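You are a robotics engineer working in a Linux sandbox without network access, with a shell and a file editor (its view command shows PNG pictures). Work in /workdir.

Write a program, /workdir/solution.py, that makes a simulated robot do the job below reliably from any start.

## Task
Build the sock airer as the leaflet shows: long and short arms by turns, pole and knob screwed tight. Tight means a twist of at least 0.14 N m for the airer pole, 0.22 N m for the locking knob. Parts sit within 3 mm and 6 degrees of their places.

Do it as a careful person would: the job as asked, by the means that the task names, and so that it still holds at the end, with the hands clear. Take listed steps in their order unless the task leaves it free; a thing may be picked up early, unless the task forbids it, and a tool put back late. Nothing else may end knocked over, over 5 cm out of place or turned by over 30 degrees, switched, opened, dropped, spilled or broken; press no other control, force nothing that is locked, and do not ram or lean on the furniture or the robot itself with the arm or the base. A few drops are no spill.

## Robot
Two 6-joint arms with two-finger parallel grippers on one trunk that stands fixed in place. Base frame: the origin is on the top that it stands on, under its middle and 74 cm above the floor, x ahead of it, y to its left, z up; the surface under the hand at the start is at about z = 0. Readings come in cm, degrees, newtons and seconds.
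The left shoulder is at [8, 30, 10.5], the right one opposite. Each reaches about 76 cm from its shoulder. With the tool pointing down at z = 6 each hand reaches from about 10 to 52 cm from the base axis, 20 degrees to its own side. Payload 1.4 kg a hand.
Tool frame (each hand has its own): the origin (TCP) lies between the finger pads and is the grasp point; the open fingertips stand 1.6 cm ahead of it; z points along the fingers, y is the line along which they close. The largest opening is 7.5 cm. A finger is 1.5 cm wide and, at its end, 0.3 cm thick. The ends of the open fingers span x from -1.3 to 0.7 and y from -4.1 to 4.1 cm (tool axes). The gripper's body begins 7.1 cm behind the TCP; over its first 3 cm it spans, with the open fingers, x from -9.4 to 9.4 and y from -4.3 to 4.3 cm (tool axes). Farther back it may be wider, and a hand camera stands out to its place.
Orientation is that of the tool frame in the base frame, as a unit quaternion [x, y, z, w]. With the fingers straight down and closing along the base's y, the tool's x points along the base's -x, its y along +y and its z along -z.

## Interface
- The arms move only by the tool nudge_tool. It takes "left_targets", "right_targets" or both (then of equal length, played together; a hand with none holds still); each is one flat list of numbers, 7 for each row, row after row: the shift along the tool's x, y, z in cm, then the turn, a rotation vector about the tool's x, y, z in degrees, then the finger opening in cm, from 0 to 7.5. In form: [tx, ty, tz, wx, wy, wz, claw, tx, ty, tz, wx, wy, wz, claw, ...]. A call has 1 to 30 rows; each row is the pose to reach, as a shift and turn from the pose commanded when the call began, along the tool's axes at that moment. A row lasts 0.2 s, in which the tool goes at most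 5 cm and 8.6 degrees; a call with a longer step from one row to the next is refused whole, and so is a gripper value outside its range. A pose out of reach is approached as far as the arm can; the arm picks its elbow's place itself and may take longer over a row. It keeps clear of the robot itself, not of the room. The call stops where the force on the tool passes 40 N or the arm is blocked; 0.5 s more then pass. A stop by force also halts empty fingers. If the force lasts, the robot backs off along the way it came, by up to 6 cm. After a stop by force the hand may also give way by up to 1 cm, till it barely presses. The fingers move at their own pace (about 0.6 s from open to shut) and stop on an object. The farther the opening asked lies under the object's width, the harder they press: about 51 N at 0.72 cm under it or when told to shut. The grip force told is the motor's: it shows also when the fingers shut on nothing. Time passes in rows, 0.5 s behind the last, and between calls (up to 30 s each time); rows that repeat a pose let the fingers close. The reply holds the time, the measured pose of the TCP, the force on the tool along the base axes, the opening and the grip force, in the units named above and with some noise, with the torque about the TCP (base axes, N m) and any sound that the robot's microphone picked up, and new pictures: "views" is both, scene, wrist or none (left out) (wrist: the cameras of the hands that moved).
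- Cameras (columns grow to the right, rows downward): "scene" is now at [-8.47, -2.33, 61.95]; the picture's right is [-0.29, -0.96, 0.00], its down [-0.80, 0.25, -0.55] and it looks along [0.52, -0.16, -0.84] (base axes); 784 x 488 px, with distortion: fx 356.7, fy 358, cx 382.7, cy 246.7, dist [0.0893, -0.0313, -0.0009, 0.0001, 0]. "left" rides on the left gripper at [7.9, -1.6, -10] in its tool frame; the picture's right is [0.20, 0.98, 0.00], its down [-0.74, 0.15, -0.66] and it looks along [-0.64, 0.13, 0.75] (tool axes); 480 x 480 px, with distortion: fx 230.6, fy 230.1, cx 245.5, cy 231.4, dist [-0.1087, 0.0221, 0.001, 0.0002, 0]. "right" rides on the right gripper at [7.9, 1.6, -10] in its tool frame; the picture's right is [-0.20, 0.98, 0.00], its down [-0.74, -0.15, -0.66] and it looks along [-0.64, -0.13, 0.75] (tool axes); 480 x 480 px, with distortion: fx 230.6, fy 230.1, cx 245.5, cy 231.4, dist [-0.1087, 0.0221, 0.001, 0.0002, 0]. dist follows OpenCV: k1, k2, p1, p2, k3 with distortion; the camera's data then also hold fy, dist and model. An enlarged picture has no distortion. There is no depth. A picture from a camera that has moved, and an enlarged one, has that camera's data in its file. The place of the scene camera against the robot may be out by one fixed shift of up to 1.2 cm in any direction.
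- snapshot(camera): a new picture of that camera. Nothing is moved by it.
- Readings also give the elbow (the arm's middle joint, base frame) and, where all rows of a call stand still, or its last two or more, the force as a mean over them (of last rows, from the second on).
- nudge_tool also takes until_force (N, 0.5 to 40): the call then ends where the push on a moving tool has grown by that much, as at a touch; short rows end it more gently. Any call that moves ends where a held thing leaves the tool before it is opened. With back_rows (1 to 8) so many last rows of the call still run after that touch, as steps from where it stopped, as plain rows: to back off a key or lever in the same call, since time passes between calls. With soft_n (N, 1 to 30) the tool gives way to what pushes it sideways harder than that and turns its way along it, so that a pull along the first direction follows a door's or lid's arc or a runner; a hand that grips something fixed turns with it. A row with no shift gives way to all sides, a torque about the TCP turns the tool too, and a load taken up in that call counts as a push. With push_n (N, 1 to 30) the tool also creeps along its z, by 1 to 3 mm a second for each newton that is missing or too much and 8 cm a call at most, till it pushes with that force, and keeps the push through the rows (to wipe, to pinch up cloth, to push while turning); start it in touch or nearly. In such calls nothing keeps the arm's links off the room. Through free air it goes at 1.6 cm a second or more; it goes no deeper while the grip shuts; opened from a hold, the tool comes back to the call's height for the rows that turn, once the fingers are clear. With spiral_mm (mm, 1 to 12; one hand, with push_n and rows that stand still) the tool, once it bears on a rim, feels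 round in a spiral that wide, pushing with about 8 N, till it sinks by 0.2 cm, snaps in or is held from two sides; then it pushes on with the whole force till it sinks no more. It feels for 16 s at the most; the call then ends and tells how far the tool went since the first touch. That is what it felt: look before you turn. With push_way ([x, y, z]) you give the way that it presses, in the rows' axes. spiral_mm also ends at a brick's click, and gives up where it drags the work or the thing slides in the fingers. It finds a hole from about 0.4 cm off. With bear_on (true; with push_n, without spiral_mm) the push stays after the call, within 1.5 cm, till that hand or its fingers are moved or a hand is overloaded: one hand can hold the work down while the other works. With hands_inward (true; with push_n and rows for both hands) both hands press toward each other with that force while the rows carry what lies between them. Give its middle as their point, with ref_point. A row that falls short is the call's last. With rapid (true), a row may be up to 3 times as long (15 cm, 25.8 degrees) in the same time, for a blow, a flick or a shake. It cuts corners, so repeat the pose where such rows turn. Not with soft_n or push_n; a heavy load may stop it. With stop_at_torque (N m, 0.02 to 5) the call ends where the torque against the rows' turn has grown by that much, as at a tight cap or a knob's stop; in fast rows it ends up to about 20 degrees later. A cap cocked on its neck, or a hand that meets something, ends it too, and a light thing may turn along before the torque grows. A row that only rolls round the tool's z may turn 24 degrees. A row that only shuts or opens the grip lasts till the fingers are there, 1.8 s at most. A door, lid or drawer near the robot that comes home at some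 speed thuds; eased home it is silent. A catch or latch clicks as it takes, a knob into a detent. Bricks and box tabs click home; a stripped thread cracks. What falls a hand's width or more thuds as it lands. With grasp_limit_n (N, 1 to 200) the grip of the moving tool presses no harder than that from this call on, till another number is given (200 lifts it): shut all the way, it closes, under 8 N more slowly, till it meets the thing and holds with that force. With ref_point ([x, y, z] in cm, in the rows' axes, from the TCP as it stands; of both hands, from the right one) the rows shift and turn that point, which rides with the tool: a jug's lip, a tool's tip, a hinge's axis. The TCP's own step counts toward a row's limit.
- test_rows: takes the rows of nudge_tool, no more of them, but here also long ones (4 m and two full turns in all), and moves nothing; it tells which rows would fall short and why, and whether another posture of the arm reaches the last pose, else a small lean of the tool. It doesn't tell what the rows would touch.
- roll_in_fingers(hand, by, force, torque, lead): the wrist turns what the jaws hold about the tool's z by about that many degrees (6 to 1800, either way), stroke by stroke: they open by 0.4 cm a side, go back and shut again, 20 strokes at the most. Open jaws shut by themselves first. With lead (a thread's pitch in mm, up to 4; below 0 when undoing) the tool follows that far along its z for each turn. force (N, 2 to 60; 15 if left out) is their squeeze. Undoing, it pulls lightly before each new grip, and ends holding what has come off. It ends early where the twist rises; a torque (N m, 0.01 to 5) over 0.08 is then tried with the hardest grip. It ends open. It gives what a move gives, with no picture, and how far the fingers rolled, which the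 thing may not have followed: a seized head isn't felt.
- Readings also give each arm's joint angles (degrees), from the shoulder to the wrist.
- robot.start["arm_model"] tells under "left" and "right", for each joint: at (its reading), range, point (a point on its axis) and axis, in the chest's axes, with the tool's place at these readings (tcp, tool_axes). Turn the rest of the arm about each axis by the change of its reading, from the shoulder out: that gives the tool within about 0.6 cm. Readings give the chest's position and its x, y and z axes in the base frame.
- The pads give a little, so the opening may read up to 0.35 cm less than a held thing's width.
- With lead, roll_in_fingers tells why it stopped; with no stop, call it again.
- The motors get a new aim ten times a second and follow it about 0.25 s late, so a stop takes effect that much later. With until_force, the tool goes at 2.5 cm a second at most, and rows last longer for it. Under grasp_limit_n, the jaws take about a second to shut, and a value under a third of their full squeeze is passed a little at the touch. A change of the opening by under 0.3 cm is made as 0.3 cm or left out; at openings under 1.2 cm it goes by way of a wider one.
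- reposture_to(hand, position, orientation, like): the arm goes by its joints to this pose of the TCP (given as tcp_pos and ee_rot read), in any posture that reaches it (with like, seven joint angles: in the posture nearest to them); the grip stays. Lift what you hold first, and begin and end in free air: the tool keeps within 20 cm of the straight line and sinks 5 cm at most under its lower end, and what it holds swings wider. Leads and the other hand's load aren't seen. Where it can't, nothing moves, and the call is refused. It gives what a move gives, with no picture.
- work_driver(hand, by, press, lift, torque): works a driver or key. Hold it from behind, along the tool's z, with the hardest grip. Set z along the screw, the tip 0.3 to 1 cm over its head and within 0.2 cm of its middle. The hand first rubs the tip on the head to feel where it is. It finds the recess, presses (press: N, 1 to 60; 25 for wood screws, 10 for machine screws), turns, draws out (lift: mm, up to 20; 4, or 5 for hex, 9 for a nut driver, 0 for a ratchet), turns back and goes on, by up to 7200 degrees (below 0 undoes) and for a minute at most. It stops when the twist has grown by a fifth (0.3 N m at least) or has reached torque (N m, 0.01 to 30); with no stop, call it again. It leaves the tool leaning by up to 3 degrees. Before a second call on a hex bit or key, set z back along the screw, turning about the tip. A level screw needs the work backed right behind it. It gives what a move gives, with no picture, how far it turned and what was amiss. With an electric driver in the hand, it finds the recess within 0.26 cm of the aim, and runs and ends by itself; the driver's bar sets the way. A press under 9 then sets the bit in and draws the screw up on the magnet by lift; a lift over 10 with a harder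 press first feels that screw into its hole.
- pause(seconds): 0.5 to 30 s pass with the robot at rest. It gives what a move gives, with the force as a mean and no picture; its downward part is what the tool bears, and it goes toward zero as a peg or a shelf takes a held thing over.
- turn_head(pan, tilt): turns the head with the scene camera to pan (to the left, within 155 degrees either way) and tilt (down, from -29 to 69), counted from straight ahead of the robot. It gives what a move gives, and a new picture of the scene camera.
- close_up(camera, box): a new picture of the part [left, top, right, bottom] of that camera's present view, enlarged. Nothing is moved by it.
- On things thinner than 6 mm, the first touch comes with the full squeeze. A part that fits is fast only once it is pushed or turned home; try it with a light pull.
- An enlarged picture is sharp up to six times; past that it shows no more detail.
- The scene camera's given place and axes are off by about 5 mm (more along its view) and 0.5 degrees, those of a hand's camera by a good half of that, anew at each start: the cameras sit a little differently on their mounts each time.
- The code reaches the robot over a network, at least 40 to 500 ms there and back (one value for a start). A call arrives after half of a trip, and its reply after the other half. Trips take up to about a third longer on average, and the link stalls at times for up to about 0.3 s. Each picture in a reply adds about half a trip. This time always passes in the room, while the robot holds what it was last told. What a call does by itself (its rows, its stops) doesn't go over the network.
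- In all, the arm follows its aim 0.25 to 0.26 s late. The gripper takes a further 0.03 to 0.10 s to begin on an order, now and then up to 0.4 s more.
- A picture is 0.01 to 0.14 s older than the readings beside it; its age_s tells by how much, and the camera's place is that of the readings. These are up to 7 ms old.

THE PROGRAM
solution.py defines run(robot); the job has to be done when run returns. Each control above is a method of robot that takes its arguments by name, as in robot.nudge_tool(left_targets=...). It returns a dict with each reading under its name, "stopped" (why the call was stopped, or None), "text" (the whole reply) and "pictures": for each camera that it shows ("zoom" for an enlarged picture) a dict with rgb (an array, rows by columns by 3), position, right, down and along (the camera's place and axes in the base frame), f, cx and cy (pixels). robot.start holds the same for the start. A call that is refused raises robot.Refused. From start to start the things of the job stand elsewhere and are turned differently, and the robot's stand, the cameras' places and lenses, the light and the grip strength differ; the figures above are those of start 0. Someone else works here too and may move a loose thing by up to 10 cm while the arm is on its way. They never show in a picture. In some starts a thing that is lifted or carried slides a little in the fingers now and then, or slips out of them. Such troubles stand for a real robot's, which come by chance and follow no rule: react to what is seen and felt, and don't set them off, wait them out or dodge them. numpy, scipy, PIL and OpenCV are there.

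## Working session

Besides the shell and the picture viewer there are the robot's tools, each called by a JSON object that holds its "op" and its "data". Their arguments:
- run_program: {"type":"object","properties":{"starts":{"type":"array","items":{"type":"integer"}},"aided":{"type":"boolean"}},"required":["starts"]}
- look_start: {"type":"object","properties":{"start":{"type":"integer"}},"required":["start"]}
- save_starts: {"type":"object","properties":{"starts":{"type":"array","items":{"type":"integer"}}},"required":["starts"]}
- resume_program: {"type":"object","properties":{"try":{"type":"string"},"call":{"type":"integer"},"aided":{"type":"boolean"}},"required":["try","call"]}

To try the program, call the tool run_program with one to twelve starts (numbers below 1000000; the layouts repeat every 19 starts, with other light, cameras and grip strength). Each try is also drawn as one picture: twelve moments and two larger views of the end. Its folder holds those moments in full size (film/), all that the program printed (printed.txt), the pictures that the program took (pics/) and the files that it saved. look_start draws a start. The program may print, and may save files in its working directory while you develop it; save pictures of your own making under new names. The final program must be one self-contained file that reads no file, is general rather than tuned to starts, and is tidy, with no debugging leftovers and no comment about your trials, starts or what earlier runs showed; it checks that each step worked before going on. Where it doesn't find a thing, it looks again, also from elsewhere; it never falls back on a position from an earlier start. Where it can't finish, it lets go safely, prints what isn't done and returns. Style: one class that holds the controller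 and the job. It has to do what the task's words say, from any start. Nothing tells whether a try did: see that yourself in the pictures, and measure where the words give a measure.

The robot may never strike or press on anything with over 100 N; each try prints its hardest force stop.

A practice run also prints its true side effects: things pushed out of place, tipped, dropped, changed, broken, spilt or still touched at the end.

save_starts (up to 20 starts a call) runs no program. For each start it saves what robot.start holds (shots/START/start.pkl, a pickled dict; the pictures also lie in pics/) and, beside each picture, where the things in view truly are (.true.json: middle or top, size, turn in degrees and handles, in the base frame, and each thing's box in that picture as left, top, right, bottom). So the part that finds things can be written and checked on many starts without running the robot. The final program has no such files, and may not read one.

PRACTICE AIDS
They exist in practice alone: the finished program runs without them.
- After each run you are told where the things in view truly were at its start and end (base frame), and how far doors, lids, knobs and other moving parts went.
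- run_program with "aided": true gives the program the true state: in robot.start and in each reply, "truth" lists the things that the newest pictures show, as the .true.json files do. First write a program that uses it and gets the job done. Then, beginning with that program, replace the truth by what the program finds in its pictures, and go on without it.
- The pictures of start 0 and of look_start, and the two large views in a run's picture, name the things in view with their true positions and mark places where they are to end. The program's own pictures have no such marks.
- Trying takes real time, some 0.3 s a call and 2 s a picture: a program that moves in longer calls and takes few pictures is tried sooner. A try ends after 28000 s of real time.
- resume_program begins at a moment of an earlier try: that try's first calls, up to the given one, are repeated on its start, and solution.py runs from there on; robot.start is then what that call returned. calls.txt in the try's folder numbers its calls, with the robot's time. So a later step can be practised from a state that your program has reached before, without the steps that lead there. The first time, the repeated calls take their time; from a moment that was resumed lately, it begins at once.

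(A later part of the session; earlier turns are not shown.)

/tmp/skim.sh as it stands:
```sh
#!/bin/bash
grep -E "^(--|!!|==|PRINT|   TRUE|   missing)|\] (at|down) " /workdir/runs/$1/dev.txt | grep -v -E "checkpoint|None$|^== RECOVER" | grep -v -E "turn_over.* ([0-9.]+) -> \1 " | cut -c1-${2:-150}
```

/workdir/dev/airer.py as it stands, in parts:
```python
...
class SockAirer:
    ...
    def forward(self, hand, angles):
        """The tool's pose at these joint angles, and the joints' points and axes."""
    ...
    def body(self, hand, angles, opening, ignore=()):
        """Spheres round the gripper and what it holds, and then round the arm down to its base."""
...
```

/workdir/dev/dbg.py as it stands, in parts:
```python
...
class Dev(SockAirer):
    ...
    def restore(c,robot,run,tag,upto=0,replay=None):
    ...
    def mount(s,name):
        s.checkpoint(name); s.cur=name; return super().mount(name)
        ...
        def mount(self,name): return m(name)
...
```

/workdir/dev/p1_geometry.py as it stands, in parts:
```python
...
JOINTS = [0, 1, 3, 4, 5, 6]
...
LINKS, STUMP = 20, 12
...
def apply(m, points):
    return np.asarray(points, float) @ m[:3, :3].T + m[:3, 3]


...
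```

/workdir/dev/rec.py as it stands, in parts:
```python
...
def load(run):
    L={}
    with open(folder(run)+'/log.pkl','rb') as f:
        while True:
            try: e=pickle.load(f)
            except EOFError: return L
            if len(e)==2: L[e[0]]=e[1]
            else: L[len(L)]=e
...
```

{"op": "run_program", "data": {"starts": [200,201,202,203,204,205,206,207,208,209,210,211], "aided": true}}

```text
start 200: the program ran to its end; ended at 1050 s after 662 calls; force stops 0; side effects: none; picture: runs/048_start200/film.png
truly, at the start (base frame, cm): airer hub middle [50.8, 15.0, 1.6], turned -21.0 degrees; long airer arm middle [29.4, 17.6, 3.0], turned 0.0 degrees; long airer arm middle [29.4, 13.2, 3.0], turned 0.0 degrees; long airer arm middle [29.4, 8.8, 3.0], turned 0.0 degrees; long airer arm middle [29.4, 4.4, 3.0], turned 0.0 degrees; short airer arm middle [27.6, -40.4, 3.0], turned 0.0 degrees; short airer arm middle [27.6, -44.8, 3.0], turned 0.0 degrees; short airer arm middle [27.6, -49.2, 3.0], turned 0.0 degrees; short airer arm middle [27.6, -53.6, 3.0], turned 0.0 degrees; hub cover middle [36.9, -1.3, 0.7], turned 10.0 degrees; airer pole middle [47.5, -55.5, 10.4], turned -90.0 degrees; locking knob middle [50.5, -44.1, 2.6], turned 47.0 degrees; airer foot middle [33.0, -18.0, 2.3], turned -90.0 degrees
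truly, at the end (base frame, cm): airer hub middle [32.5, -17.9, 18.0], turned 20.0 degrees; long airer arm middle [36.3, -10.4, 18.6], turned 63.0 degrees; long airer arm middle [40.0, -21.7, 18.6], turned -27.0 degrees; long airer arm middle [28.7, -25.4, 18.6], turned -117.0 degrees; long airer arm middle [25.0, -14.2, 18.6], turned 153.0 degrees; short airer arm middle [30.5, -11.6, 18.6], turned 108.0 degrees; short airer arm middle [26.2, -20.0, 18.6], turned -162.0 degrees; short airer arm middle [34.6, -24.3, 18.6], turned -72.0 degrees; short airer arm middle [38.8, -15.8, 18.6], turned 18.0 degrees; hub cover middle [32.6, -17.9, 20.4], turned 6.0 degrees; airer pole middle [32.6, -18.0, 12.8], turned -90.0 degrees; locking knob middle [32.6, -18.0, 22.6], turned 51.0 degrees
The pole took a twist of 0.32 N m.
The knob took a twist of 0.41 N m.
The airer is built.
real 1940 cpu 169

start 201: the program ran to its end; ended at 1297 s after 743 calls; force stops 0; side effects: none; picture: runs/048_start201/film.png
truly, at the start (base frame, cm): airer hub middle [54.6, 17.5, 1.6], turned -70.0 degrees; long airer arm middle [29.4, 17.6, 3.0], turned 0.0 degrees; long airer arm middle [29.4, 13.2, 3.0], turned 0.0 degrees; long airer arm middle [29.4, 8.8, 3.0], turned 0.0 degrees; long airer arm middle [29.4, 4.4, 3.0], turned 0.0 degrees; short airer arm middle [27.6, -40.4, 3.0], turned 0.0 degrees; short airer arm middle [27.6, -44.8, 3.0], turned 0.0 degrees; short airer arm middle [27.6, -49.2, 3.0], turned 0.0 degrees; short airer arm middle [27.6, -53.6, 3.0], turned 0.0 degrees; hub cover middle [43.3, 1.8, 0.7], turned 48.0 degrees; airer pole middle [47.5, -55.5, 10.4], turned -90.0 degrees; locking knob middle [45.4, -42.3, 2.6], turned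 139.0 degrees; airer foot middle [33.0, -18.0, 2.3], turned -90.0 degrees
truly, at the end (base frame, cm): airer hub middle [32.9, -18.1, 18.0], turned -67.0 degrees; long airer arm middle [40.7, -15.0, 18.6], turned 22.0 degrees; long airer arm middle [36.0, -25.9, 18.6], turned -68.0 degrees; long airer arm middle [25.1, -21.2, 18.6], turned -159.0 degrees; long airer arm middle [29.8, -10.3, 18.6], turned 111.0 degrees; short airer arm middle [35.5, -12.0, 18.6], turned 66.0 degrees; short airer arm middle [26.8, -15.5, 18.6], turned 156.0 degrees; short airer arm middle [30.3, -24.2, 18.6], turned -114.0 degrees; short airer arm middle [39.0, -20.7, 18.6], turned -24.0 degrees; hub cover middle [32.9, -18.0, 20.4], turned 91.0 degrees; airer pole middle [32.9, -18.1, 12.8], turned -6.0 degrees; locking knob middle [32.9, -18.1, 22.6], turned 113.0 degrees
The pole took a twist of 0.28 N m.
Setback: injected drop.
Setback: injected drop.
The knob has to be taken another way.
The knob took a twist of 0.36 N m.
The airer is built.
real 2203 cpu 221

start 202: the program ran to its end; ended at 1416 s after 839 calls; force stops 0; side effects: none; picture: runs/048_start202/film.png
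truly, at the start (base frame, cm): airer hub middle [45.9, 9.9, 1.6], turned 0.0 degrees; long airer arm middle [24.4, 12.6, 3.0], turned 0.0 degrees; long airer arm middle [24.4, 8.2, 3.0], turned 0.0 degrees; long airer arm middle [24.4, 3.8, 3.0], turned 0.0 degrees; long airer arm middle [24.4, -0.6, 3.0], turned 0.0 degrees; short airer arm middle [22.6, -45.4, 3.0], turned 0.0 degrees; short airer arm middle [22.6, -49.8, 3.0], turned 0.0 degrees; short airer arm middle [22.6, -54.2, 3.0], turned 0.0 degrees; short airer arm middle [22.6, -58.6, 3.0], turned 0.0 degrees; hub cover middle [32.1, 18.4, 0.7], turned 169.0 degrees; airer pole middle [42.5, -60.5, 10.4], turned -90.0 degrees; locking knob middle [33.6, -39.7, 1.6], turned -121.0 degrees; leaflet middle [53.6, -20.2, 13.3], turned -98.0 degrees; airer foot middle [28.0, -23.0, 2.3], turned -90.0 degrees
truly, at the end (base frame, cm): airer hub middle [27.9, -23.0, 18.0], turned 61.0 degrees; long airer arm middle [32.1, -15.8, 18.6], turned 60.0 degrees; long airer arm middle [35.2, -27.2, 18.6], turned -31.0 degrees; long airer arm middle [23.7, -30.2, 18.6], turned -121.0 degrees; long airer arm middle [20.7, -18.8, 18.6], turned 150.0 degrees; short airer arm middle [26.2, -16.6, 18.6], turned 104.0 degrees; short airer arm middle [21.5, -24.7, 18.6], turned -166.0 degrees; short airer arm middle [29.6, -29.4, 18.6], turned -76.0 degrees; short airer arm middle [34.3, -21.3, 18.6], turned 15.0 degrees; hub cover middle [28.0, -23.0, 20.4], turned 98.0 degrees; airer pole middle [28.0, -23.0, 12.8], turned 20.0 degrees; locking knob middle [28.0, -23.0, 22.6], turned -165.0 degrees
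The pole took a twist of 0.29 N m.
Setback: injected drop.
Setback: the right hand missed the knob.
Setback: the right hand missed the knob.
Setback: the right hand missed the knob.
Setback: the right hand missed the knob.
Setback: injected drop.
Setback: the right hand missed the knob.
Setback: injected drop.
The knob took a twist of 0.41 N m.
The airer is built.
real 2438 cpu 295

start 203: the program ran to its end; ended at 1630 s after 908 calls; force stops 0; side effects: none; picture: runs/048_start203/film.png
truly, at the start (base frame, cm): airer hub middle [23.0, 27.2, 1.6], turned 173.0 degrees; long airer arm middle [29.4, 17.6, 3.0], turned 0.0 degrees; long airer arm middle [29.4, 13.2, 3.0], turned 0.0 degrees; long airer arm middle [29.4, 8.8, 3.0], turned 0.0 degrees; long airer arm middle [29.4, 4.4, 3.0], turned 0.0 degrees; short airer arm middle [27.6, -40.4, 3.0], turned 0.0 degrees; short airer arm middle [27.6, -44.8, 3.0], turned 0.0 degrees; short airer arm middle [27.6, -49.2, 3.0], turned 0.0 degrees; short airer arm middle [27.6, -53.6, 3.0], turned 0.0 degrees; hub cover middle [41.8, -3.2, 0.7], turned -14.0 degrees; airer pole middle [47.5, -55.5, 10.4], turned -90.0 degrees; locking knob middle [34.0, -43.5, 1.5], turned 55.0 degrees; airer foot middle [33.0, -18.0, 2.3], turned -90.0 degrees
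truly, at the end (base frame, cm): airer hub middle [32.5, -17.6, 18.0], turned -179.0 degrees; long airer arm middle [32.5, -9.2, 18.6], turned 89.0 degrees; long airer arm middle [40.8, -17.7, 18.6], turned -1.0 degrees; long airer arm middle [32.3, -26.0, 18.6], turned -91.0 degrees; long airer arm middle [24.1, -17.5, 18.6], turned 179.0 degrees; short airer arm middle [27.8, -12.8, 18.6], turned 134.0 degrees; short airer arm middle [27.7, -22.2, 18.6], turned -136.0 degrees; short airer arm middle [37.1, -22.3, 18.6], turned -46.0 degrees; short airer arm middle [37.2, -12.9, 18.6], turned 44.0 degrees; hub cover middle [32.5, -17.6, 20.4], turned 34.0 degrees; airer pole middle [32.5, -17.6, 12.8], turned -4.0 degrees; locking knob middle [32.5, -17.6, 22.6], turned 23.0 degrees
The pole took a twist of 0.33 N m.
Setback: injected drop.
Setback: injected drop.
Setback: the right arm was stopped in row 6 (right hand): the held thing left the tool; the commanded pose is 
Setback: injected drop.
Setback: the left hand missed the short 2.
The knob took a twist of 0.40 N m.
The airer is built.
real 2687 cpu 343

start 204: the program ran to its end; ended at 1441 s after 860 calls; force stops 0; side effects: none; picture: runs/048_start204/film.png
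truly, at the start (base frame, cm): airer hub middle [42.4, 6.5, 1.6], turned -67.0 degrees; long airer arm middle [29.4, 17.6, 3.0], turned 0.0 degrees; long airer arm middle [29.4, 13.2, 3.0], turned 0.0 degrees; long airer arm middle [29.4, 8.8, 3.0], turned 0.0 degrees; long airer arm middle [29.4, 4.4, 3.0], turned 0.0 degrees; short airer arm middle [27.6, -40.4, 3.0], turned 0.0 degrees; short airer arm middle [27.6, -44.8, 3.0], turned 0.0 degrees; short airer arm middle [27.6, -49.2, 3.0], turned 0.0 degrees; short airer arm middle [27.6, -53.6, 3.0], turned 0.0 degrees; hub cover middle [35.0, 27.2, 0.7], turned -168.0 degrees; airer pole middle [47.5, -55.5, 10.4], turned -90.0 degrees; locking knob middle [39.0, -34.8, 1.6], turned -172.0 degrees; airer foot middle [33.0, -18.0, 2.3], turned -90.0 degrees
truly, at the end (base frame, cm): airer hub middle [32.7, -18.0, 18.0], turned -157.0 degrees; long airer arm middle [36.0, -10.3, 18.6], turned 67.0 degrees; long airer arm middle [40.4, -21.4, 18.6], turned -24.0 degrees; long airer arm middle [29.2, -25.6, 18.6], turned -115.0 degrees; long airer arm middle [25.0, -14.6, 18.6], turned 156.0 degrees; short airer arm middle [30.3, -11.8, 18.6], turned 111.0 degrees; short airer arm middle [26.5, -20.3, 18.6], turned -161.0 degrees; short airer arm middle [35.1, -24.2, 18.6], turned -70.0 degrees; short airer arm middle [38.9, -15.6, 18.6], turned 21.0 degrees; hub cover middle [32.7, -18.0, 20.4], turned 28.0 degrees; airer pole middle [32.7, -18.0, 12.8], turned -52.0 degrees; locking knob middle [32.7, -18.0, 22.6], turned 125.0 degrees
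Setback: injected drop.
The pole took a twist of 0.39 N m.
Setback: injected drop.
Setback: injected drop.
The knob took a twist of 0.49 N m.
The airer is built.
real 2448 cpu 254

start 205: the program ran to its end; ended at 1248 s after 723 calls; force stops 0; side effects: none; picture: runs/048_start205/film.png
truly, at the start (base frame, cm): airer hub middle [32.6, 19.8, 1.6], turned -153.0 degrees; long airer arm middle [24.4, 12.6, 3.0], turned 0.0 degrees; long airer arm middle [24.4, 8.2, 3.0], turned 0.0 degrees; long airer arm middle [24.4, 3.8, 3.0], turned 0.0 degrees; long airer arm middle [24.4, -0.6, 3.0], turned 0.0 degrees; short airer arm middle [22.6, -45.4, 3.0], turned 0.0 degrees; short airer arm middle [22.6, -49.8, 3.0], turned 0.0 degrees; short airer arm middle [22.6, -54.2, 3.0], turned 0.0 degrees; short airer arm middle [22.6, -58.6, 3.0], turned 0.0 degrees; hub cover middle [33.5, -9.0, 0.7], turned -15.0 degrees; airer pole middle [42.5, -60.5, 10.4], turned -90.0 degrees; locking knob middle [35.4, -39.0, 1.6], turned 8.0 degrees; airer foot middle [28.0, -23.0, 2.3], turned -90.0 degrees; leaflet middle [58.2, -17.0, 13.3], turned -88.0 degrees
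truly, at the end (base frame, cm): airer hub middle [27.9, -23.0, 18.0], turned -73.0 degrees; long airer arm middle [31.9, -15.6, 18.6], turned 61.0 degrees; long airer arm middle [35.2, -27.1, 18.6], turned -30.0 degrees; long airer arm middle [23.7, -30.3, 18.6], turned -120.0 degrees; long airer arm middle [20.5, -18.8, 18.6], turned 150.0 degrees; short airer arm middle [26.0, -16.6, 18.6], turned 106.0 degrees; short airer arm middle [21.5, -24.7, 18.6], turned -165.0 degrees; short airer arm middle [29.7, -29.4, 18.6], turned -75.0 degrees; short airer arm middle [34.2, -21.2, 18.6], turned 16.0 degrees; hub cover middle [27.9, -23.0, 20.4], turned 8.0 degrees; airer pole middle [27.9, -23.0, 12.8], turned 134.0 degrees; locking knob middle [27.9, -23.0, 22.6], turned -46.0 degrees
Setback: injected drop.
Setback: injected drop.
Setback: injected drop.
The pole took a twist of 0.31 N m.
The knob took a twist of 0.46 N m.
The airer is built.
real 2165 cpu 224

start 206: the program ran to its end; ended at 829 s after 477 calls; force stops 0; side effects: none; picture: runs/048_start206/film.png
truly, at the start (base frame, cm): airer hub middle [42.6, 14.6, 1.6], turned 119.0 degrees; long airer arm middle [29.4, 7.6, 3.0], turned 0.0 degrees; long airer arm middle [29.4, 3.2, 3.0], turned 0.0 degrees; long airer arm middle [29.4, -1.2, 3.0], turned 0.0 degrees; long airer arm middle [29.4, -5.6, 3.0], turned 0.0 degrees; short airer arm middle [27.6, -50.4, 3.0], turned 0.0 degrees; short airer arm middle [27.6, -54.8, 3.0], turned 0.0 degrees; short airer arm middle [27.6, -59.2, 3.0], turned 0.0 degrees; short airer arm middle [27.6, -63.6, 3.0], turned 0.0 degrees; hub cover middle [42.6, -13.9, 0.7], turned 1.0 degrees; airer pole middle [47.5, -65.5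, 10.4], turned -90.0 degrees; locking knob middle [38.8, -40.6, 1.6], turned 152.0 degrees; airer foot middle [33.0, -28.0, 2.3], turned -90.0 degrees; leaflet middle [63.3, -29.0, 13.3], turned -91.0 degrees
truly, at the end (base frame, cm): airer hub middle [3.3, -14.7, 2.9], turned -45.0 degrees; long airer arm middle [29.4, 7.6, 3.0], turned 0.0 degrees; long airer arm middle [29.4, 3.2, 3.0], turned 0.0 degrees; long airer arm middle [29.4, -1.2, 3.0], turned 0.0 degrees; long airer arm middle [29.4, -5.6, 3.0], turned 0.0 degrees; short airer arm middle [27.6, -50.4, 3.0], turned 0.0 degrees; short airer arm middle [27.6, -54.8, 3.0], turned 0.0 degrees; short airer arm middle [27.6, -59.2, 3.0], turned 0.0 degrees; short airer arm middle [27.6, -63.6, 3.0], turned 0.0 degrees; hub cover middle [42.7, -14.1, 0.7], turned 0.0 degrees; airer pole middle [32.9, -28.0, 12.8], turned -125.0 degrees; locking knob middle [36.8, -43.3, 1.6], turned -176.0 degrees
Setback: injected drop.
The pole took a twist of 0.32 N m.
Setback: injected drop.
Setback: injected drop.
Setback: the left arm was stopped in row 14 (left hand): the held thing left the tool; the commanded pose is n
The hub has to be taken another way.
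Setback: the right arm fell short.
Setback: the right arm fell short.
Setback: the right arm fell short.
Setback: the right arm fell short.
Setback: the right arm fell short.
Setback: the right arm fell short.
Setback: the right arm fell short.
Not fitted: hub, long 1, long 2, long 3, long 4, short 1, short 2, short 3, short 4, cover, knob.
real 1668 cpu 309

start 207: the program ran to its end; ended at 1200 s after 762 calls; force stops 0; side effects: none; picture: runs/048_start207/film.png
truly, at the start (base frame, cm): airer hub middle [42.5, 2.9, 1.6], turned 158.0 degrees; long airer arm middle [29.4, 7.6, 3.0], turned 0.0 degrees; long airer arm middle [29.4, 3.2, 3.0], turned 0.0 degrees; long airer arm middle [29.4, -1.2, 3.0], turned 0.0 degrees; long airer arm middle [29.4, -5.6, 3.0], turned 0.0 degrees; short airer arm middle [27.6, -50.4, 3.0], turned 0.0 degrees; short airer arm middle [27.6, -54.8, 3.0], turned 0.0 degrees; short airer arm middle [27.6, -59.2, 3.0], turned 0.0 degrees; short airer arm middle [27.6, -63.6, 3.0], turned 0.0 degrees; hub cover middle [15.9, -11.3, 0.7], turned -68.0 degrees; airer pole middle [47.5, -65.5, 10.4], turned -90.0 degrees; locking knob middle [49.1, -48.7, 2.6], turned -5.0 degrees; airer foot middle [33.0, -28.0, 2.3], turned -90.0 degrees; leaflet middle [63.6, -20.9, 13.3], turned -90.0 degrees
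truly, at the end (base frame, cm): airer hub middle [32.9, -28.0, 18.0], turned -129.0 degrees; long airer arm middle [38.4, -21.6, 18.6], turned 49.0 degrees; long airer arm middle [39.3, -33.5, 18.6], turned -41.0 degrees; long airer arm middle [27.5, -34.3, 18.6], turned -131.0 degrees; long airer arm middle [26.6, -22.5, 18.6], turned 139.0 degrees; short airer arm middle [32.4, -21.4, 18.6], turned 94.0 degrees; short airer arm middle [33.5, -34.6, 18.6], turned -86.0 degrees; short airer arm middle [26.3, -28.5, 18.6], turned -176.0 degrees; short airer arm middle [39.6, -27.5, 18.6], turned 4.0 degrees; hub cover middle [33.0, -28.0, 20.4], turned -113.0 degrees; airer pole middle [33.0, -28.0, 12.8], turned 11.0 degrees; locking knob middle [33.0, -28.0, 22.6], turned -9.0 degrees
The pole took a twist of 0.31 N m.
Setback: injected drop.
Setback: injected drop.
The short 2 isn't where it was seen.
Setback: injected drop.
The knob took a twist of 0.43 N m.
The airer is built.
real 2257 cpu 259

start 208: the program ran to its end; ended at 1240 s after 783 calls; force stops 0; side effects: none; picture: runs/048_start208/film.png
truly, at the start (base frame, cm): airer hub middle [60.2, 15.3, 1.6], turned 158.0 degrees; long airer arm middle [29.4, 17.6, 3.0], turned 0.0 degrees; long airer arm middle [29.4, 13.2, 3.0], turned 0.0 degrees; long airer arm middle [29.4, 8.8, 3.0], turned 0.0 degrees; long airer arm middle [29.4, 4.4, 3.0], turned 0.0 degrees; short airer arm middle [27.6, -40.4, 3.0], turned 0.0 degrees; short airer arm middle [27.6, -44.8, 3.0], turned 0.0 degrees; short airer arm middle [27.6, -49.2, 3.0], turned 0.0 degrees; short airer arm middle [27.6, -53.6, 3.0], turned 0.0 degrees; hub cover middle [44.1, 9.4, 0.7], turned -135.0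 degrees; airer pole middle [47.5, -55.5, 10.4], turned -90.0 degrees; locking knob middle [49.9, -30.8, 1.6], turned 153.0 degrees; airer foot middle [33.0, -18.0, 2.3], turned -90.0 degrees
truly, at the end (base frame, cm): airer hub middle [32.9, -18.0, 18.0], turned -135.0 degrees; long airer arm middle [39.0, -12.2, 18.6], turned 43.0 degrees; long airer arm middle [38.6, -24.1, 18.6], turned -47.0 degrees; long airer arm middle [26.8, -23.8, 18.6], turned -137.0 degrees; long airer arm middle [27.1, -11.9, 18.6], turned 133.0 degrees; short airer arm middle [33.1, -11.4, 18.6], turned 88.0 degrees; short airer arm middle [26.2, -17.8, 18.6], turned 178.0 degrees; short airer arm middle [32.7, -24.7, 18.6], turned -92.0 degrees; short airer arm middle [39.5, -18.2, 18.6], turned -2.0 degrees; hub cover middle [32.9, -18.0, 20.4], turned 161.0 degrees; airer pole middle [32.9, -18.0, 12.8], turned 13.0 degrees; locking knob middle [32.9, -18.0, 22.6], turned -174.0 degrees
The pole took a twist of 0.36 N m.
Setback: injected drop.
Setback: injected drop.
Setback: the right hand missed the knob.
The knob took a twist of 0.44 N m.
The airer is built.
real 2266 cpu 262

start 209: the program ran to its end; ended at 1237 s after 778 calls; force stops 0; side effects: none; picture: runs/048_start209/film.png
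truly, at the start (base frame, cm): airer hub middle [59.9, 8.7, 1.6], turned 8.0 degrees; long airer arm middle [29.4, 17.6, 3.0], turned 0.0 degrees; long airer arm middle [29.4, 13.2, 3.0], turned 0.0 degrees; long airer arm middle [29.4, 8.8, 3.0], turned 0.0 degrees; long airer arm middle [29.4, 4.4, 3.0], turned 0.0 degrees; short airer arm middle [27.6, -40.4, 3.0], turned 0.0 degrees; short airer arm middle [27.6, -44.8, 3.0], turned 0.0 degrees; short airer arm middle [27.6, -49.2, 3.0], turned 0.0 degrees; short airer arm middle [27.6, -53.6, 3.0], turned 0.0 degrees; hub cover middle [42.6, -1.2, 0.7], turned -16.0 degrees; airer pole middle [47.5, -55.5, 10.4], turned -90.0 degrees; locking knob middle [38.8, -34.1, 1.6], turned -72.0 degrees; airer foot middle [33.0, -18.0, 2.3], turned -90.0 degrees
truly, at the end (base frame, cm): airer hub middle [32.9, -18.0, 18.0], turned 112.0 degrees; long airer arm middle [36.3, -10.4, 18.6], turned 66.0 degrees; long airer arm middle [40.5, -21.5, 18.6], turned -25.0 degrees; long airer arm middle [29.4, -25.7, 18.6], turned -115.0 degrees; long airer arm middle [25.2, -14.6, 18.6], turned 156.0 degrees; short airer arm middle [30.5, -11.8, 18.6], turned 111.0 degrees; short airer arm middle [26.7, -20.4, 18.6], turned -160.0 degrees; short airer arm middle [35.2, -24.2, 18.6], turned -70.0 degrees; short airer arm middle [39.1, -15.7, 18.6], turned 21.0 degrees; hub cover middle [32.9, -18.0, 20.4], turned 59.0 degrees; airer pole middle [32.9, -18.0, 12.8], turned -40.0 degrees; locking knob middle [32.9, -18.0, 22.6], turned -128.0 degrees
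Setback: injected drop.
Setback: injected drop.
The pole took a twist of 0.28 N m.
Setback: injected drop.
The knob took a twist of 0.44 N m.
The airer is built.
real 2189 cpu 225

start 210: the program ran to its end; ended at 1454 s after 806 calls; force stops 0; side effects: none; picture: runs/048_start210/film.png
truly, at the start (base frame, cm): airer hub middle [32.0, 27.7, 1.6], turned 15.0 degrees; long airer arm middle [29.4, 17.6, 3.0], turned 0.0 degrees; long airer arm middle [29.4, 13.2, 3.0], turned 0.0 degrees; long airer arm middle [29.4, 8.8, 3.0], turned 0.0 degrees; long airer arm middle [29.4, 4.4, 3.0], turned 0.0 degrees; short airer arm middle [27.6, -40.4, 3.0], turned 0.0 degrees; short airer arm middle [27.6, -44.8, 3.0], turned 0.0 degrees; short airer arm middle [27.6, -49.2, 3.0], turned 0.0 degrees; short airer arm middle [27.6, -53.6, 3.0], turned 0.0 degrees; hub cover middle [53.0, 1.6, 0.7], turned 59.0 degrees; airer pole middle [47.5, -55.5, 10.4], turned -90.0 degrees; locking knob middle [43.0, -31.9, 1.6], turned 154.0 degrees; airer foot middle [33.0, -18.0, 2.3], turned -90.0 degrees; leaflet middle [63.4, -27.7, 13.3], turned -85.0 degrees
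truly, at the end (base frame, cm): airer hub middle [33.0, -18.0, 18.0], turned 1.0 degrees; long airer arm middle [33.0, -9.6, 18.6], turned 89.0 degrees; long airer arm middle [41.4, -18.1, 18.6], turned -1.0 degrees; long airer arm middle [32.8, -26.4, 18.6], turned -91.0 degrees; long airer arm middle [24.6, -17.9, 18.6], turned 179.0 degrees; short airer arm middle [28.3, -13.2, 18.6], turned 134.0 degrees; short airer arm middle [28.2, -22.6, 18.6], turned -136.0 degrees; short airer arm middle [37.6, -22.7, 18.6], turned -46.0 degrees; short airer arm middle [37.7, -13.3, 18.6], turned 44.0 degrees; hub cover middle [33.0, -18.0, 20.4], turned 35.0 degrees; airer pole middle [33.0, -18.0, 12.8], turned -1.0 degrees; locking knob middle [33.0, -18.0, 22.6], turned 99.0 degrees
The pole took a twist of 0.31 N m.
Setback: injected drop.
Setback: injected drop.
The knob has to be taken another way.
The knob has to be taken another way.
Setback: injected drop.
The knob took a twist of 0.43 N m.
The airer is built.
real 2429 cpu 276

start 211: the program ran to its end; ended at 1158 s after 761 calls; force stops 0; side effects: none; picture: runs/048_start211/film.png
truly, at the start (base frame, cm): airer hub middle [44.3, 13.8, 1.6], turned -62.0 degrees; long airer arm middle [29.4, 17.6, 3.0], turned 0.0 degrees; long airer arm middle [29.4, 13.2, 3.0], turned 0.0 degrees; long airer arm middle [29.4, 8.8, 3.0], turned 0.0 degrees; long airer arm middle [29.4, 4.4, 3.0], turned 0.0 degrees; short airer arm middle [27.6, -40.4, 3.0], turned 0.0 degrees; short airer arm middle [27.6, -44.8, 3.0], turned 0.0 degrees; short airer arm middle [27.6, -49.2, 3.0], turned 0.0 degrees; short airer arm middle [27.6, -53.6, 3.0], turned 0.0 degrees; hub cover middle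 [39.7, 27.4, 0.7], turned -124.0 degrees; airer pole middle [47.5, -55.5, 10.4], turned -90.0 degrees; locking knob middle [50.9, -43.9, 2.6], turned 172.0 degrees; airer foot middle [33.0, -18.0, 2.3], turned -90.0 degrees
truly, at the end (base frame, cm): airer hub middle [33.0, -18.0, 18.0], turned -20.0 degrees; long airer arm middle [36.0, -10.2, 18.6], turned 69.0 degrees; long airer arm middle [40.8, -21.0, 18.6], turned -22.0 degrees; long airer arm middle [29.9, -25.8, 18.6], turned -112.0 degrees; long airer arm middle [25.1, -15.0, 18.6], turned 159.0 degrees; short airer arm middle [30.3, -11.9, 18.6], turned 114.0 degrees; short airer arm middle [26.9, -20.7, 18.6], turned -156.0 degrees; short airer arm middle [35.6, -24.1, 18.6], turned -66.0 degrees; short airer arm middle [39.0, -15.3, 18.6], turned 23.0 degrees; hub cover middle [33.0, -18.0, 20.4], turned 81.0 degrees; airer pole middle [33.0, -18.0, 12.8], turned -83.0 degrees; locking knob middle [33.0, -18.0, 22.6], turned -169.0 degrees
The pole took a twist of 0.29 N m.
Setback: injected drop.
Setback: injected drop.
Setback: injected drop.
The knob took a twist of 0.43 N m.
The airer is built.
real 2168 cpu 233
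```

```bash
cd /workdir; cp dev/fallback_045.py solution.py
```

```text
(no output)
```

```bash
cd /workdir; /tmp/skim.sh 048_start206 150 | tail -42 | grep -v -E "missing|turn_over"; cat > /tmp/c6.py <<'E'
import sys; sys.path.insert(0,'/workdir/dev')
import rec
L=rec.load(sys.argv[1])
for n,(name,kw,r,_) in L.items():
    if not isinstance(r,str) and 'out of reach' in r.get('text',''):
        print(n,[l[:330] for l in r['text'].split('\n') if 'out of reach' in l],r['right_joint angles'],r['right_tcp_pos'])
E
python /tmp/c6.py 048_start206
```

```text
-- pick hub right from None mid [  3.3 -15.1   3. ] lean 90 low 0.2 x [-0.04  0.04  1.  ] hold [0.7 0.  1.7] tilt 80  
PRINT Setback: the right arm fell short.
   TRUE airer hub [3.3, -14.7, 2.9] -45.0 90 [-0.1, 6.0]
   TRUE hub cover [42.7, -14.1, 0.7] 0.0 0 [0.0, 1.3]
-- pick hub right from None mid [  3.7 -14.8   3.1] lean 89 low 0.2 x [-0.04  0.05  1.  ] hold [0.7 0.  1.6] tilt 90  
PRINT Setback: the right arm fell short.
   TRUE airer hub [3.3, -14.7, 2.9] -45.0 90 [-0.1, 6.0]
   TRUE hub cover [42.7, -14.1, 0.7] 0.0 0 [0.0, 1.3]
-- make_room hub -0.00 False
-- pick hub right from None mid [  3.7 -14.8   3.1] lean 89 low 0.2 x [-0.04  0.05  1.  ] hold [0.7 0.  1.5] tilt 100  
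PRINT Setback: the right arm fell short.
   TRUE airer hub [3.3, -14.7, 2.9] -45.0 90 [-0.1, 6.0]
   TRUE hub cover [42.7, -14.1, 0.7] 0.0 0 [0.0, 1.3]
-- make_room hub 0.11 False
-- pick hub right from None mid [  3.7 -14.7   3.2] lean 91 low 0.3 x [-0.05  0.04  1.  ] hold [0.6 0.  1.2] tilt 120  
PRINT Setback: the right arm fell short.
   TRUE airer hub [3.3, -14.7, 2.9] -45.0 90 [-0.1, 6.0]
   TRUE hub cover [42.7, -14.1, 0.7] 0.0 0 [0.0, 1.3]
-- make_room hub -1.43 False
-- pick hub right from None mid [  3.7 -14.8   3.1] lean 90 low 0.2 x [-0.04  0.05  1.  ] hold [0.7 0.  1.8] tilt 70  
PRINT Setback: the right arm fell short.
   TRUE airer hub [3.3, -14.7, 2.9] -45.0 90 [-0.1, 6.0]
   TRUE hub cover [42.7, -14.1, 0.7] 0.0 0 [0.0, 1.3]
-- make_room hub -0.06 False
-- pick hub right from None mid [  3.7 -14.8   3.1] lean 89 low 0.3 x [-0.04  0.05  1.  ] hold [ 0.7 -0.2  1.7] tilt 80  
PRINT Setback: the right arm fell short.
   TRUE airer hub [3.3, -14.7, 2.9] -45.0 90 [-0.1, 6.0]
   TRUE hub cover [42.7, -14.1, 0.7] 0.0 0 [0.0, 1.3]
-- make_room hub -1.37 False
-- pick hub right from None mid [  3.7 -14.8   3.1] lean 89 low 0.2 x [-0.04  0.05  1.  ] hold [0.6 0.  2. ] tilt 60  
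PRINT Setback: the right arm fell short.
PRINT Not fitted: hub, long 1, long 2, long 3, long 4, short 1, short 2, short 3, short 4, cover, knob.
307 ["right hand out of reach, approached as far as the arm can: row 5 (row 5: the arm would meet the robot's body; short by 0.4 cm and 0.0 degrees)"] [95.6, -26.5, 0.0, 135.4, 69.6, 96.9, 55.5] [3.1, -16.73, 7.46]
310 ["right hand out of reach, approached as far as the arm can: row 1 (row 1: the arm would meet the robot's body; short by 0.4 cm and 0.0 degrees)"] [95.6, -26.5, 0.0, 135.4, 69.6, 96.9, 55.5] [3.09, -16.73, 7.46]
336 ["right hand out of reach, approached as far as the arm can: row 6 (row 6: the arm would meet the robot's body; short by 0.5 cm and 0.0 degrees)"] [86.9, -17.5, 0.0, 131.9, 70.3, 89.1, 47.0] [3.3, -15.92, 7.39]
340 ["right hand out of reach, approached as far as the arm can: row 1 (row 1: the arm would meet the robot's body; short by 0.4 cm and 0.0 degrees)"] [87.0, -17.4, 0.0, 131.9, 70.3, 89.1, 47.0] [3.26, -15.93, 7.39]
368 ["right hand out of reach, approached as far as the arm can: row 1 (row 1: the arm would meet the robot's body; short by 0.5 cm and 0.0 degrees)"] [80.9, -7.4, 0.0, 128.0, 73.0, 83.4, 40.6] [3.53, -15.44, 7.24]
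396 ["right hand out of reach, approached as far as the arm can: row 2 (row 2: the arm would meet the robot's body; short by 0.9 cm and 1.0 degrees)"] [72.3, 10.1, 0.0, 121.9, 78.5, 75.1, 29.8] [4.15, -14.76, 6.76]
421 ["right hand out of reach, approached as far as the arm can: row 5 (row 5: the arm would meet the robot's body; short by 1.1 cm and 1.0 degrees)"] [108.5, -34.2, 0.0, 138.3, 71.2, 106.5, 67.7] [2.74, -17.64, 7.65]
447 ["right hand out of reach, approached as far as the arm can: row 4 (row 4: the arm would meet the robot's body; short by 1.3 cm and 0.0 degrees)"] [79.0, -39.8, 0.0, 138.8, 70.0, 83.4, 41.4] [3.46, -17.8, 9.09]
471 ["right hand out of reach, approached as far as the arm can: row 4 (row 4: the arm would meet the robot's body; short by 0.7 cm and 0.0 degrees)"] [124.6, -33.7, 0.0, 138.4, 75.5, 116.8, 83.4] [2.15, -18.09, 7.85]
```

```bash
cd /workdir; grep -E "^(--|!!|PRINT|   TRUE)|\] (at|down|shut) " runs/048_start202/dev.txt | sed -n '/cover is fitted/,$p' | grep -v -E "turn_over|None$" | cut -c1-150
```

```text
PRINT The cover is fitted.
-- pick knob right from None mid [ 34.7 -40.2   1.6] lean 0 low 0.1 x [ 0.97  0.25 -0.  ] hold [-0.5 -0.3  2.9] tilt 40 proper 
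[442] at knob right dev [ 0.02  0.   -0.01] [ 0.1 -0.3  0.2] sd 0.06 F[0.7, 1.4, 2.1] Tz -0.05 o5.95 g0.1 
[443] shut knob right dev [ 0.15 -0.07  0.07] [0.1 0.1 0.4] sd 0.06 F[-0.5, 0.9, 0.4] Tz -0.01 o3.3 g36.0 
!! INJECT drop knob mid [ 37.7 -38.6  20.1] lean 15 low 18.3 x [0.95 0.26 0.19]
PRINT Setback: injected drop.
-- identify knob scene: mid [ 55.  -47.6   1.5] lean 180 low -0.0 x [-0.96  0.26 -0.01]
   TRUE locking knob [53.9, -47.1, 1.6] -61.0 180 [0.0, 3.1]
-- pick knob right from None mid [ 55.  -47.6   1.5] lean 180 low -0.0 x [-0.96  0.26 -0.01] hold [ 0.6 -0.4 -0.2] tilt 140  
[468] at knob right dev [-0.05 -0.03  0.11] [ 0.1  0.2 -0. ] sd 0.09 F[-6.8, 3.5, 0.0] Tz 0.03 o3.9 g0.1 
PRINT Setback: the right hand missed the knob.
   TRUE locking knob [54.0, -47.2, 1.6] -79.0 180 [0.0, 3.1]
-- pick knob right from None mid [ 55.1 -47.8   1.4] lean 179 low -0.1 x [-0.98 -0.18 -0.01] hold [ 0.7  0.  -0.2] tilt 140  
[486] at knob right dev [ 0.12 -0.1  -0.04] [-0.2 -0.3 -0.4] sd 0.11 F[-3.3, 0.3, 1.1] Tz 0.05 o3.9 g0.1 
PRINT Setback: the right hand missed the knob.
   TRUE locking knob [56.1, -46.9, 1.6] -100.0 180 [0.0, 3.1]
-- pick knob right from None mid [ 57.4 -47.9   1.2] lean 179 low -0.4 x [-0.9  -0.44 -0.01] hold [ 0.6  0.4 -0.2] tilt 140  
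[506] at knob right dev [0.29 0.12 0.14] [-0.2  0.2 -0.1] sd 0.12 F[8.4, -3.3, -1.0] Tz 0.03 o3.9 g0.0 
PRINT Setback: the right hand missed the knob.
   TRUE locking knob [56.3, -46.8, 1.6] -97.0 180 [0.0, 3.1]
-- pick knob right from None mid [ 57.3 -47.7   1.4] lean 179 low -0.1 x [-0.79 -0.62 -0.01] hold [ 0.8  0.2 -0.1] tilt 130  
[528] at knob right dev [0.18 0.09 0.02] [-0.   0.2  0.2] sd 0.15 F[4.3, -2.3, 0.6] Tz -0.01 o3.84 g0.1 
PRINT Setback: the right hand missed the knob.
   TRUE locking knob [56.2, -46.4, 1.6] -94.0 180 [0.0, 3.1]
-- pick knob right from None mid [ 57.3 -47.5   1.4] lean 179 low -0.2 x [-0.75 -0.66 -0.01] hold [ 0.6  0.4 -0.2] tilt 140  
[548] at knob right dev [-0.03 -0.02  0.03] [-0.1  0.1  0.2] sd 0.15 F[-5.6, 2.8, -0.8] Tz 0.01 o3.84 g0.0 
[549] shut knob right dev [-0.52 -0.1   0.12] [ 0.2 -0.9 -0.3] sd 0.15 F[-3.0, 0.4, 1.5] Tz 0.07 o2.02 g35.5 
-- stand right knob False
-- pick knob left from right mid [11.4 -4.2 16.9] lean 104 low 15.0 x [ 0.45 -0.27  0.85] hold [ 0.1 -0.6  2.9] tilt 40 proper 
[564] at knob left dev [-0.02  0.03 -0.02] [-0.3  0.5 -0. ] sd 0.28 F[0.3, 1.1, 2.6] Tz -0.06 o6.02 g0.1 
[565] shut knob left dev [-0.2  -0.1   0.01] [-0.5  0.3  0. ] sd 0.28 F[-0.6, 0.9, -0.9] Tz 0.02 o3.26 g35.5 
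[575] down knob at [16.06 -8.43 -0.14] sd 0.59 F[-1.0, -0.1, 2.6] Tz 0.01 o3.26 g36.1 
-- stand left knob True
-- pick knob right from None mid [16.1 -8.3  1.5] lean 0 low -0.0 x [-1.    0.02  0.  ] hold [0.5 0.1 3. ] tilt 36 proper 
[586] at knob right dev [0.04 0.07 0.01] [0.5 0.2 0.2] sd 0.10 F[-0.6, -3.6, -1.1] Tz -0.05 o6.02 g0.0 
[587] shut knob right dev [0.01 0.19 0.03] [0.2 0.2 0. ] sd 0.10 F[-0.1, 0.8, 0.8] Tz -0.01 o3.26 g35.8 
!! INJECT drop knob mid [ 23.  -17.1  23.1] lean 7 low 21.4 x [-0.87 -0.48  0.12]
PRINT Setback: injected drop.
-- identify knob scene: mid [ 3.6 -8.6  1.2] lean 180 low -0.4 x [-1.    0.02  0.  ]
   TRUE locking knob [2.7, -7.4, 1.6] -1.0 180 [0.0, 3.1]
-- pick knob right from None mid [ 3.6 -8.6  1.2] lean 180 low -0.4 x [-1.    0.02  0.  ] hold [-0.5 -0.5 -0.2] tilt 140  
[613] at knob right dev [ 0.01 -0.11  0.04] [ 0.1 -0.  -0.2] sd 0.11 F[2.5, 0.8, 1.8] Tz 0.05 o3.84 g0.1 
PRINT Setback: the right hand missed the knob.
   TRUE locking knob [2.7, -7.4, 1.6] -1.0 180 [0.0, 3.1]
-- pick knob right from None mid [ 3.7 -8.6  1.2] lean 179 low -0.3 x [-1.    0.02  0.  ] hold [-0.3 -0.5 -0.3] tilt 150  
[635] at knob right dev [0.07 0.01 0.08] [0.  0.1 0.1] sd 0.13 F[1.6, 3.5, 1.3] Tz 0.06 o3.84 g0.0 
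[636] shut knob right dev [-0.23 -0.08  0.01] [ 0.3 -0.3  0.2] sd 0.13 F[0.0, -2.8, 7.6] Tz 0.03 o2.02 g35.2 
-- stand right knob False
!! INJECT drop knob mid [15.2 -1.5 15.2] lean 150 low 13.3 x [-0.64  0.65  0.4 ]
PRINT Setback: injected drop.
-- identify knob scene: mid [16.6 23.9  1.6] lean 69 low 0.0 x [ 0.07  0.35 -0.93]
   TRUE locking knob [15.9, 24.9, 1.6] 1.0 69 [-1.2, 4.4]
-- pick knob left from None mid [16.6 23.9  1.6] lean 69 low 0.0 x [ 0.07  0.35 -0.93] hold [-0.7  0.   2.8] tilt 50  
[661] at knob left dev [-0.04 -0.    0.11] [ 0.2 -0.  -0.1] sd 0.18 F[0.0, 1.4, 2.2] Tz 0.04 o5.06 g0.0 
[662] shut knob left dev [-0.05  0.04  0.18] [-0.3  0.  -0. ] sd 0.18 F[0.9, 1.7, 2.6] Tz 0.0 o3.26 g35.9 
[668] down knob at [36.02 -0.99  0.08] sd 0.38 F[0.7, 0.2, 1.9] Tz -0.02 o3.26 g35.5 
-- stand left knob True
-- pick knob right from None mid [35.9 -0.8  1.5] lean 0 low -0.0 x [ 0.2  -0.98  0.  ] hold [ 0.1 -0.5  3. ] tilt 36 proper 
[680] at knob right dev [ 0.03 -0.01  0.03] [-0.1  0.2 -0.1] sd 0.12 F[-2.7, -1.2, -0.8] Tz -0.02 o6.02 g0.1 
[681] shut knob right dev [-0.22  0.09  0.05] [-0.2 -0.7 -0.1] sd 0.12 F[0.6, 1.9, 1.9] Tz 0.05 o3.26 g35.9 
PRINT The knob took a twist of 0.41 N m.
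PRINT The knob is fitted.
PRINT The airer is built.
```

```bash
cd /workdir; sed -n '/^def make_shapes/,/^def placed/p' dev/p1_geometry.py; cat > /tmp/c7.py <<'E'
import sys; sys.path.insert(0,'/workdir/dev')
from dbg import *
L=rec.load('048_start202')
for n in (469,487,507,529,549,614,636): print(n,L[n][2]['right_opening'],L[n][2]['right_grip_force'],L[n][2]['right_contact_force'])
L=rec.load('048_start206'); s=Dev.restore(None,'048_start206','end'); s.x[:]=0
print(s.arms['right'].points.round(1))
for n in (307,336,368,396,421,447,471):
    a=np.array(L[n][2]['right_joint angles'])[JOINTS]; sp=s.body('right',a,7.45); d=cdist(sp[:-LINKS,:3],sp[-STUMP:,:3])-sp[:-LINKS,3:]-sp[-STUMP:,3]
    i,j=np.unravel_index(d.argmin(),d.shape); t=s.forward('right',a)[0]
    print(n,d.min().round(1),i,j,'cam',(apply(t,s.arms['right'].mount[:3,3])-s.arms['right'].points[0]*[1,1,0]).round(1))
E
python /tmp/c7.py
```

```text
def make_shapes():
    lobes = circle(48) * (1 - 0.0325 * (1 - np.cos(np.arange(48) * np.pi / 3)))[:, None]
    return {
        "foot": make_shape([
            lathe((8.217, 0), (8.497, 0.28), *rounded(8.497, 1.325, 0.3), (1.59, 2.36)),
            lathe((1.59, 2.36), *rounded(1.59, FOOT_BOSS, 0.15)),
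            lathe((0.392, FOOT_BOSS), (0.392, FOOT_TOP - 0.127), (0.265, FOOT_TOP))], "white"),
        "pole": make_shape([
            lathe((1.254, 0), *rounded(1.254, POLE_SHOULDER, 0.11)),
            lathe((0.6, POLE_SHOULDER), (0.6, POLE_NECK - 0.12), (0.48, POLE_NECK)),
            lathe((0.278, POLE_NECK), (0.278, POLE_TOP - 0.1), (0.18, POLE_TOP))], "white"),
        "cover": make_shape([
            lathe((2.888, 0), (2.888, COVER_FLANGE)),
            lathe((1.494, COVER_FLANGE), (1.494, COVER_TOP)), bore(0.629, COVER_TOP)], "white", fillet=0.018),
        "knob": make_shape([
            lathe((1.088, 0), (1.088, 1.564)),
            loft(lobes, [(1.762, 1.564), *rounded(1.762, 2.815, 0.273), (0.8, 3.055), (0.1, KNOB_TOP)])],
            "blue", period=45),
        "hub": hub_shape(),
        "long": arm_shape(ARM_LENGTH["long"], "blue"),
        "short": arm_shape(ARM_LENGTH["short"], "white"),
        "rack": make_shape([slab((0.7, 10.4), (0, 1), 19.2), slab((2.3, 3.0), (1, 3.6), 17.2),
                            slab((8.7, 9.4), (1, 3.6), 17.2)], "wood", period=360),
        "board": make_shape([slab((-4, 4), (0, 0.8), 22)], "wood", period=360),
        "leaflet": make_shape([prism([(0, 0.3), (0.5, 0), (15.6, 26.2), (15.1, 26.5)], 42),
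                               (np.zeros((0, 12)), slab((0.5, 19.3), (0, 0.3), 42)[1])], "paper", period=360),
    }


def gripper_solids(opening):
    """The fingers and the gripper's body in the tool frame, a little oversize."""
    finger = np.array([[0.9, -0.05, 1.8], [-1.0, -0.05, 1.8], [0.9, 0.35, 1.8], [-1.0, 0.35, 1.8],
                       [0.5, 2.7, -4.6], [0.9, -0.05, -6.6], [0.9, 2.7, -6.6], [-6.5, -0.05, -6.6],
                       [-4.5, 2.7, -6.6]]) + [0, opening / 2, 0]
    return [hull(finger), hull(finger * [1, -1, 1]), box((-9, 0.9), (-5, 5), (-16, -5.9))]


def gripper_spheres(opening, camera):
    """Spheres round the fingers (the first 20), the gripper's body and its camera, in the tool frame."""
    finger = np.array([[0.4, 0.15, 1.3, 0.3], [-0.5, 0.15, 1.3, 0.3], [0.2, 0.3, 0.2, 0.5], [-1.0, 0.3, 0.1, 0.5],
                       [0, 0.6, -1.3, 0.8], [-1.7, 0.6, -1.4, 0.8], [-0.4, 1.0, -3.2, 1.2], [-2.7, 1.0, -3.4, 1.2],
                       [-0.7, 1.2, -5.2, 1.5], [-3.8, 1.2, -5.4, 1.5]]) + [0, opening / 2, 0, 0]
    body = [[x, y, -8.3, 2.0] for x in (-7.3, -4.3, -1.0) for y in (-3.2, 0, 3.2)]
    body += [[x, side * (opening / 2 + 1.6), -6.7, 1.25] for x in (-8.2, -6.0, -2.3, -0.2) for side in (1, -1)]
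    stalk = np.linspace([*camera + [0.5, 0, -0.6], 1.9], [1.0, 0, -12.5, 1.3], 4)
    return np.vstack([finger, finger * [1, -1, 1, 1], body, stalk, [-4.4, 0, -12.3, 3.2], [-4.4, 0, -16.6, 3.3]])


def placed(m, spheres):
469 3.23 34.7 [-4.4, 2.3, -1.3]
487 0.0 40.8 [-0.9, -0.8, 2.0]
507 3.23 36.0 [-5.1, 2.1, -0.5]
529 3.23 35.5 [-1.0, 1.5, 1.9]
549 2.02 35.5 [-3.0, 0.4, 1.5]
614 3.23 34.8 [2.5, 2.3, 1.3]
636 2.02 35.2 [0.0, -2.8, 7.6]
[[  6.  -30.    6.4]
 [  8.  -30.   10.5]
 [ 19.1 -30.   34.5]
 [ 44.2 -29.9  37.2]
 [ 48.1 -29.9  29.8]
 [ 44.1 -29.9  26.3]]
307 1.2 10 11 cam [-11.    9.1  16.4]
336 1.6 10 11 cam [-9.5 11.1 17.8]
368 1.8 10 11 cam [-7.9 13.1 18.7]
396 1.9 11 11 cam [-4.1 16.4 19.3]
421 0.6 18 7 cam [-12.4   7.1  14.8]
447 0.4 18 7 cam [-8.9  6.6 18.6]
471 0.2 18 7 cam [-13.8   5.9  13.2]
```

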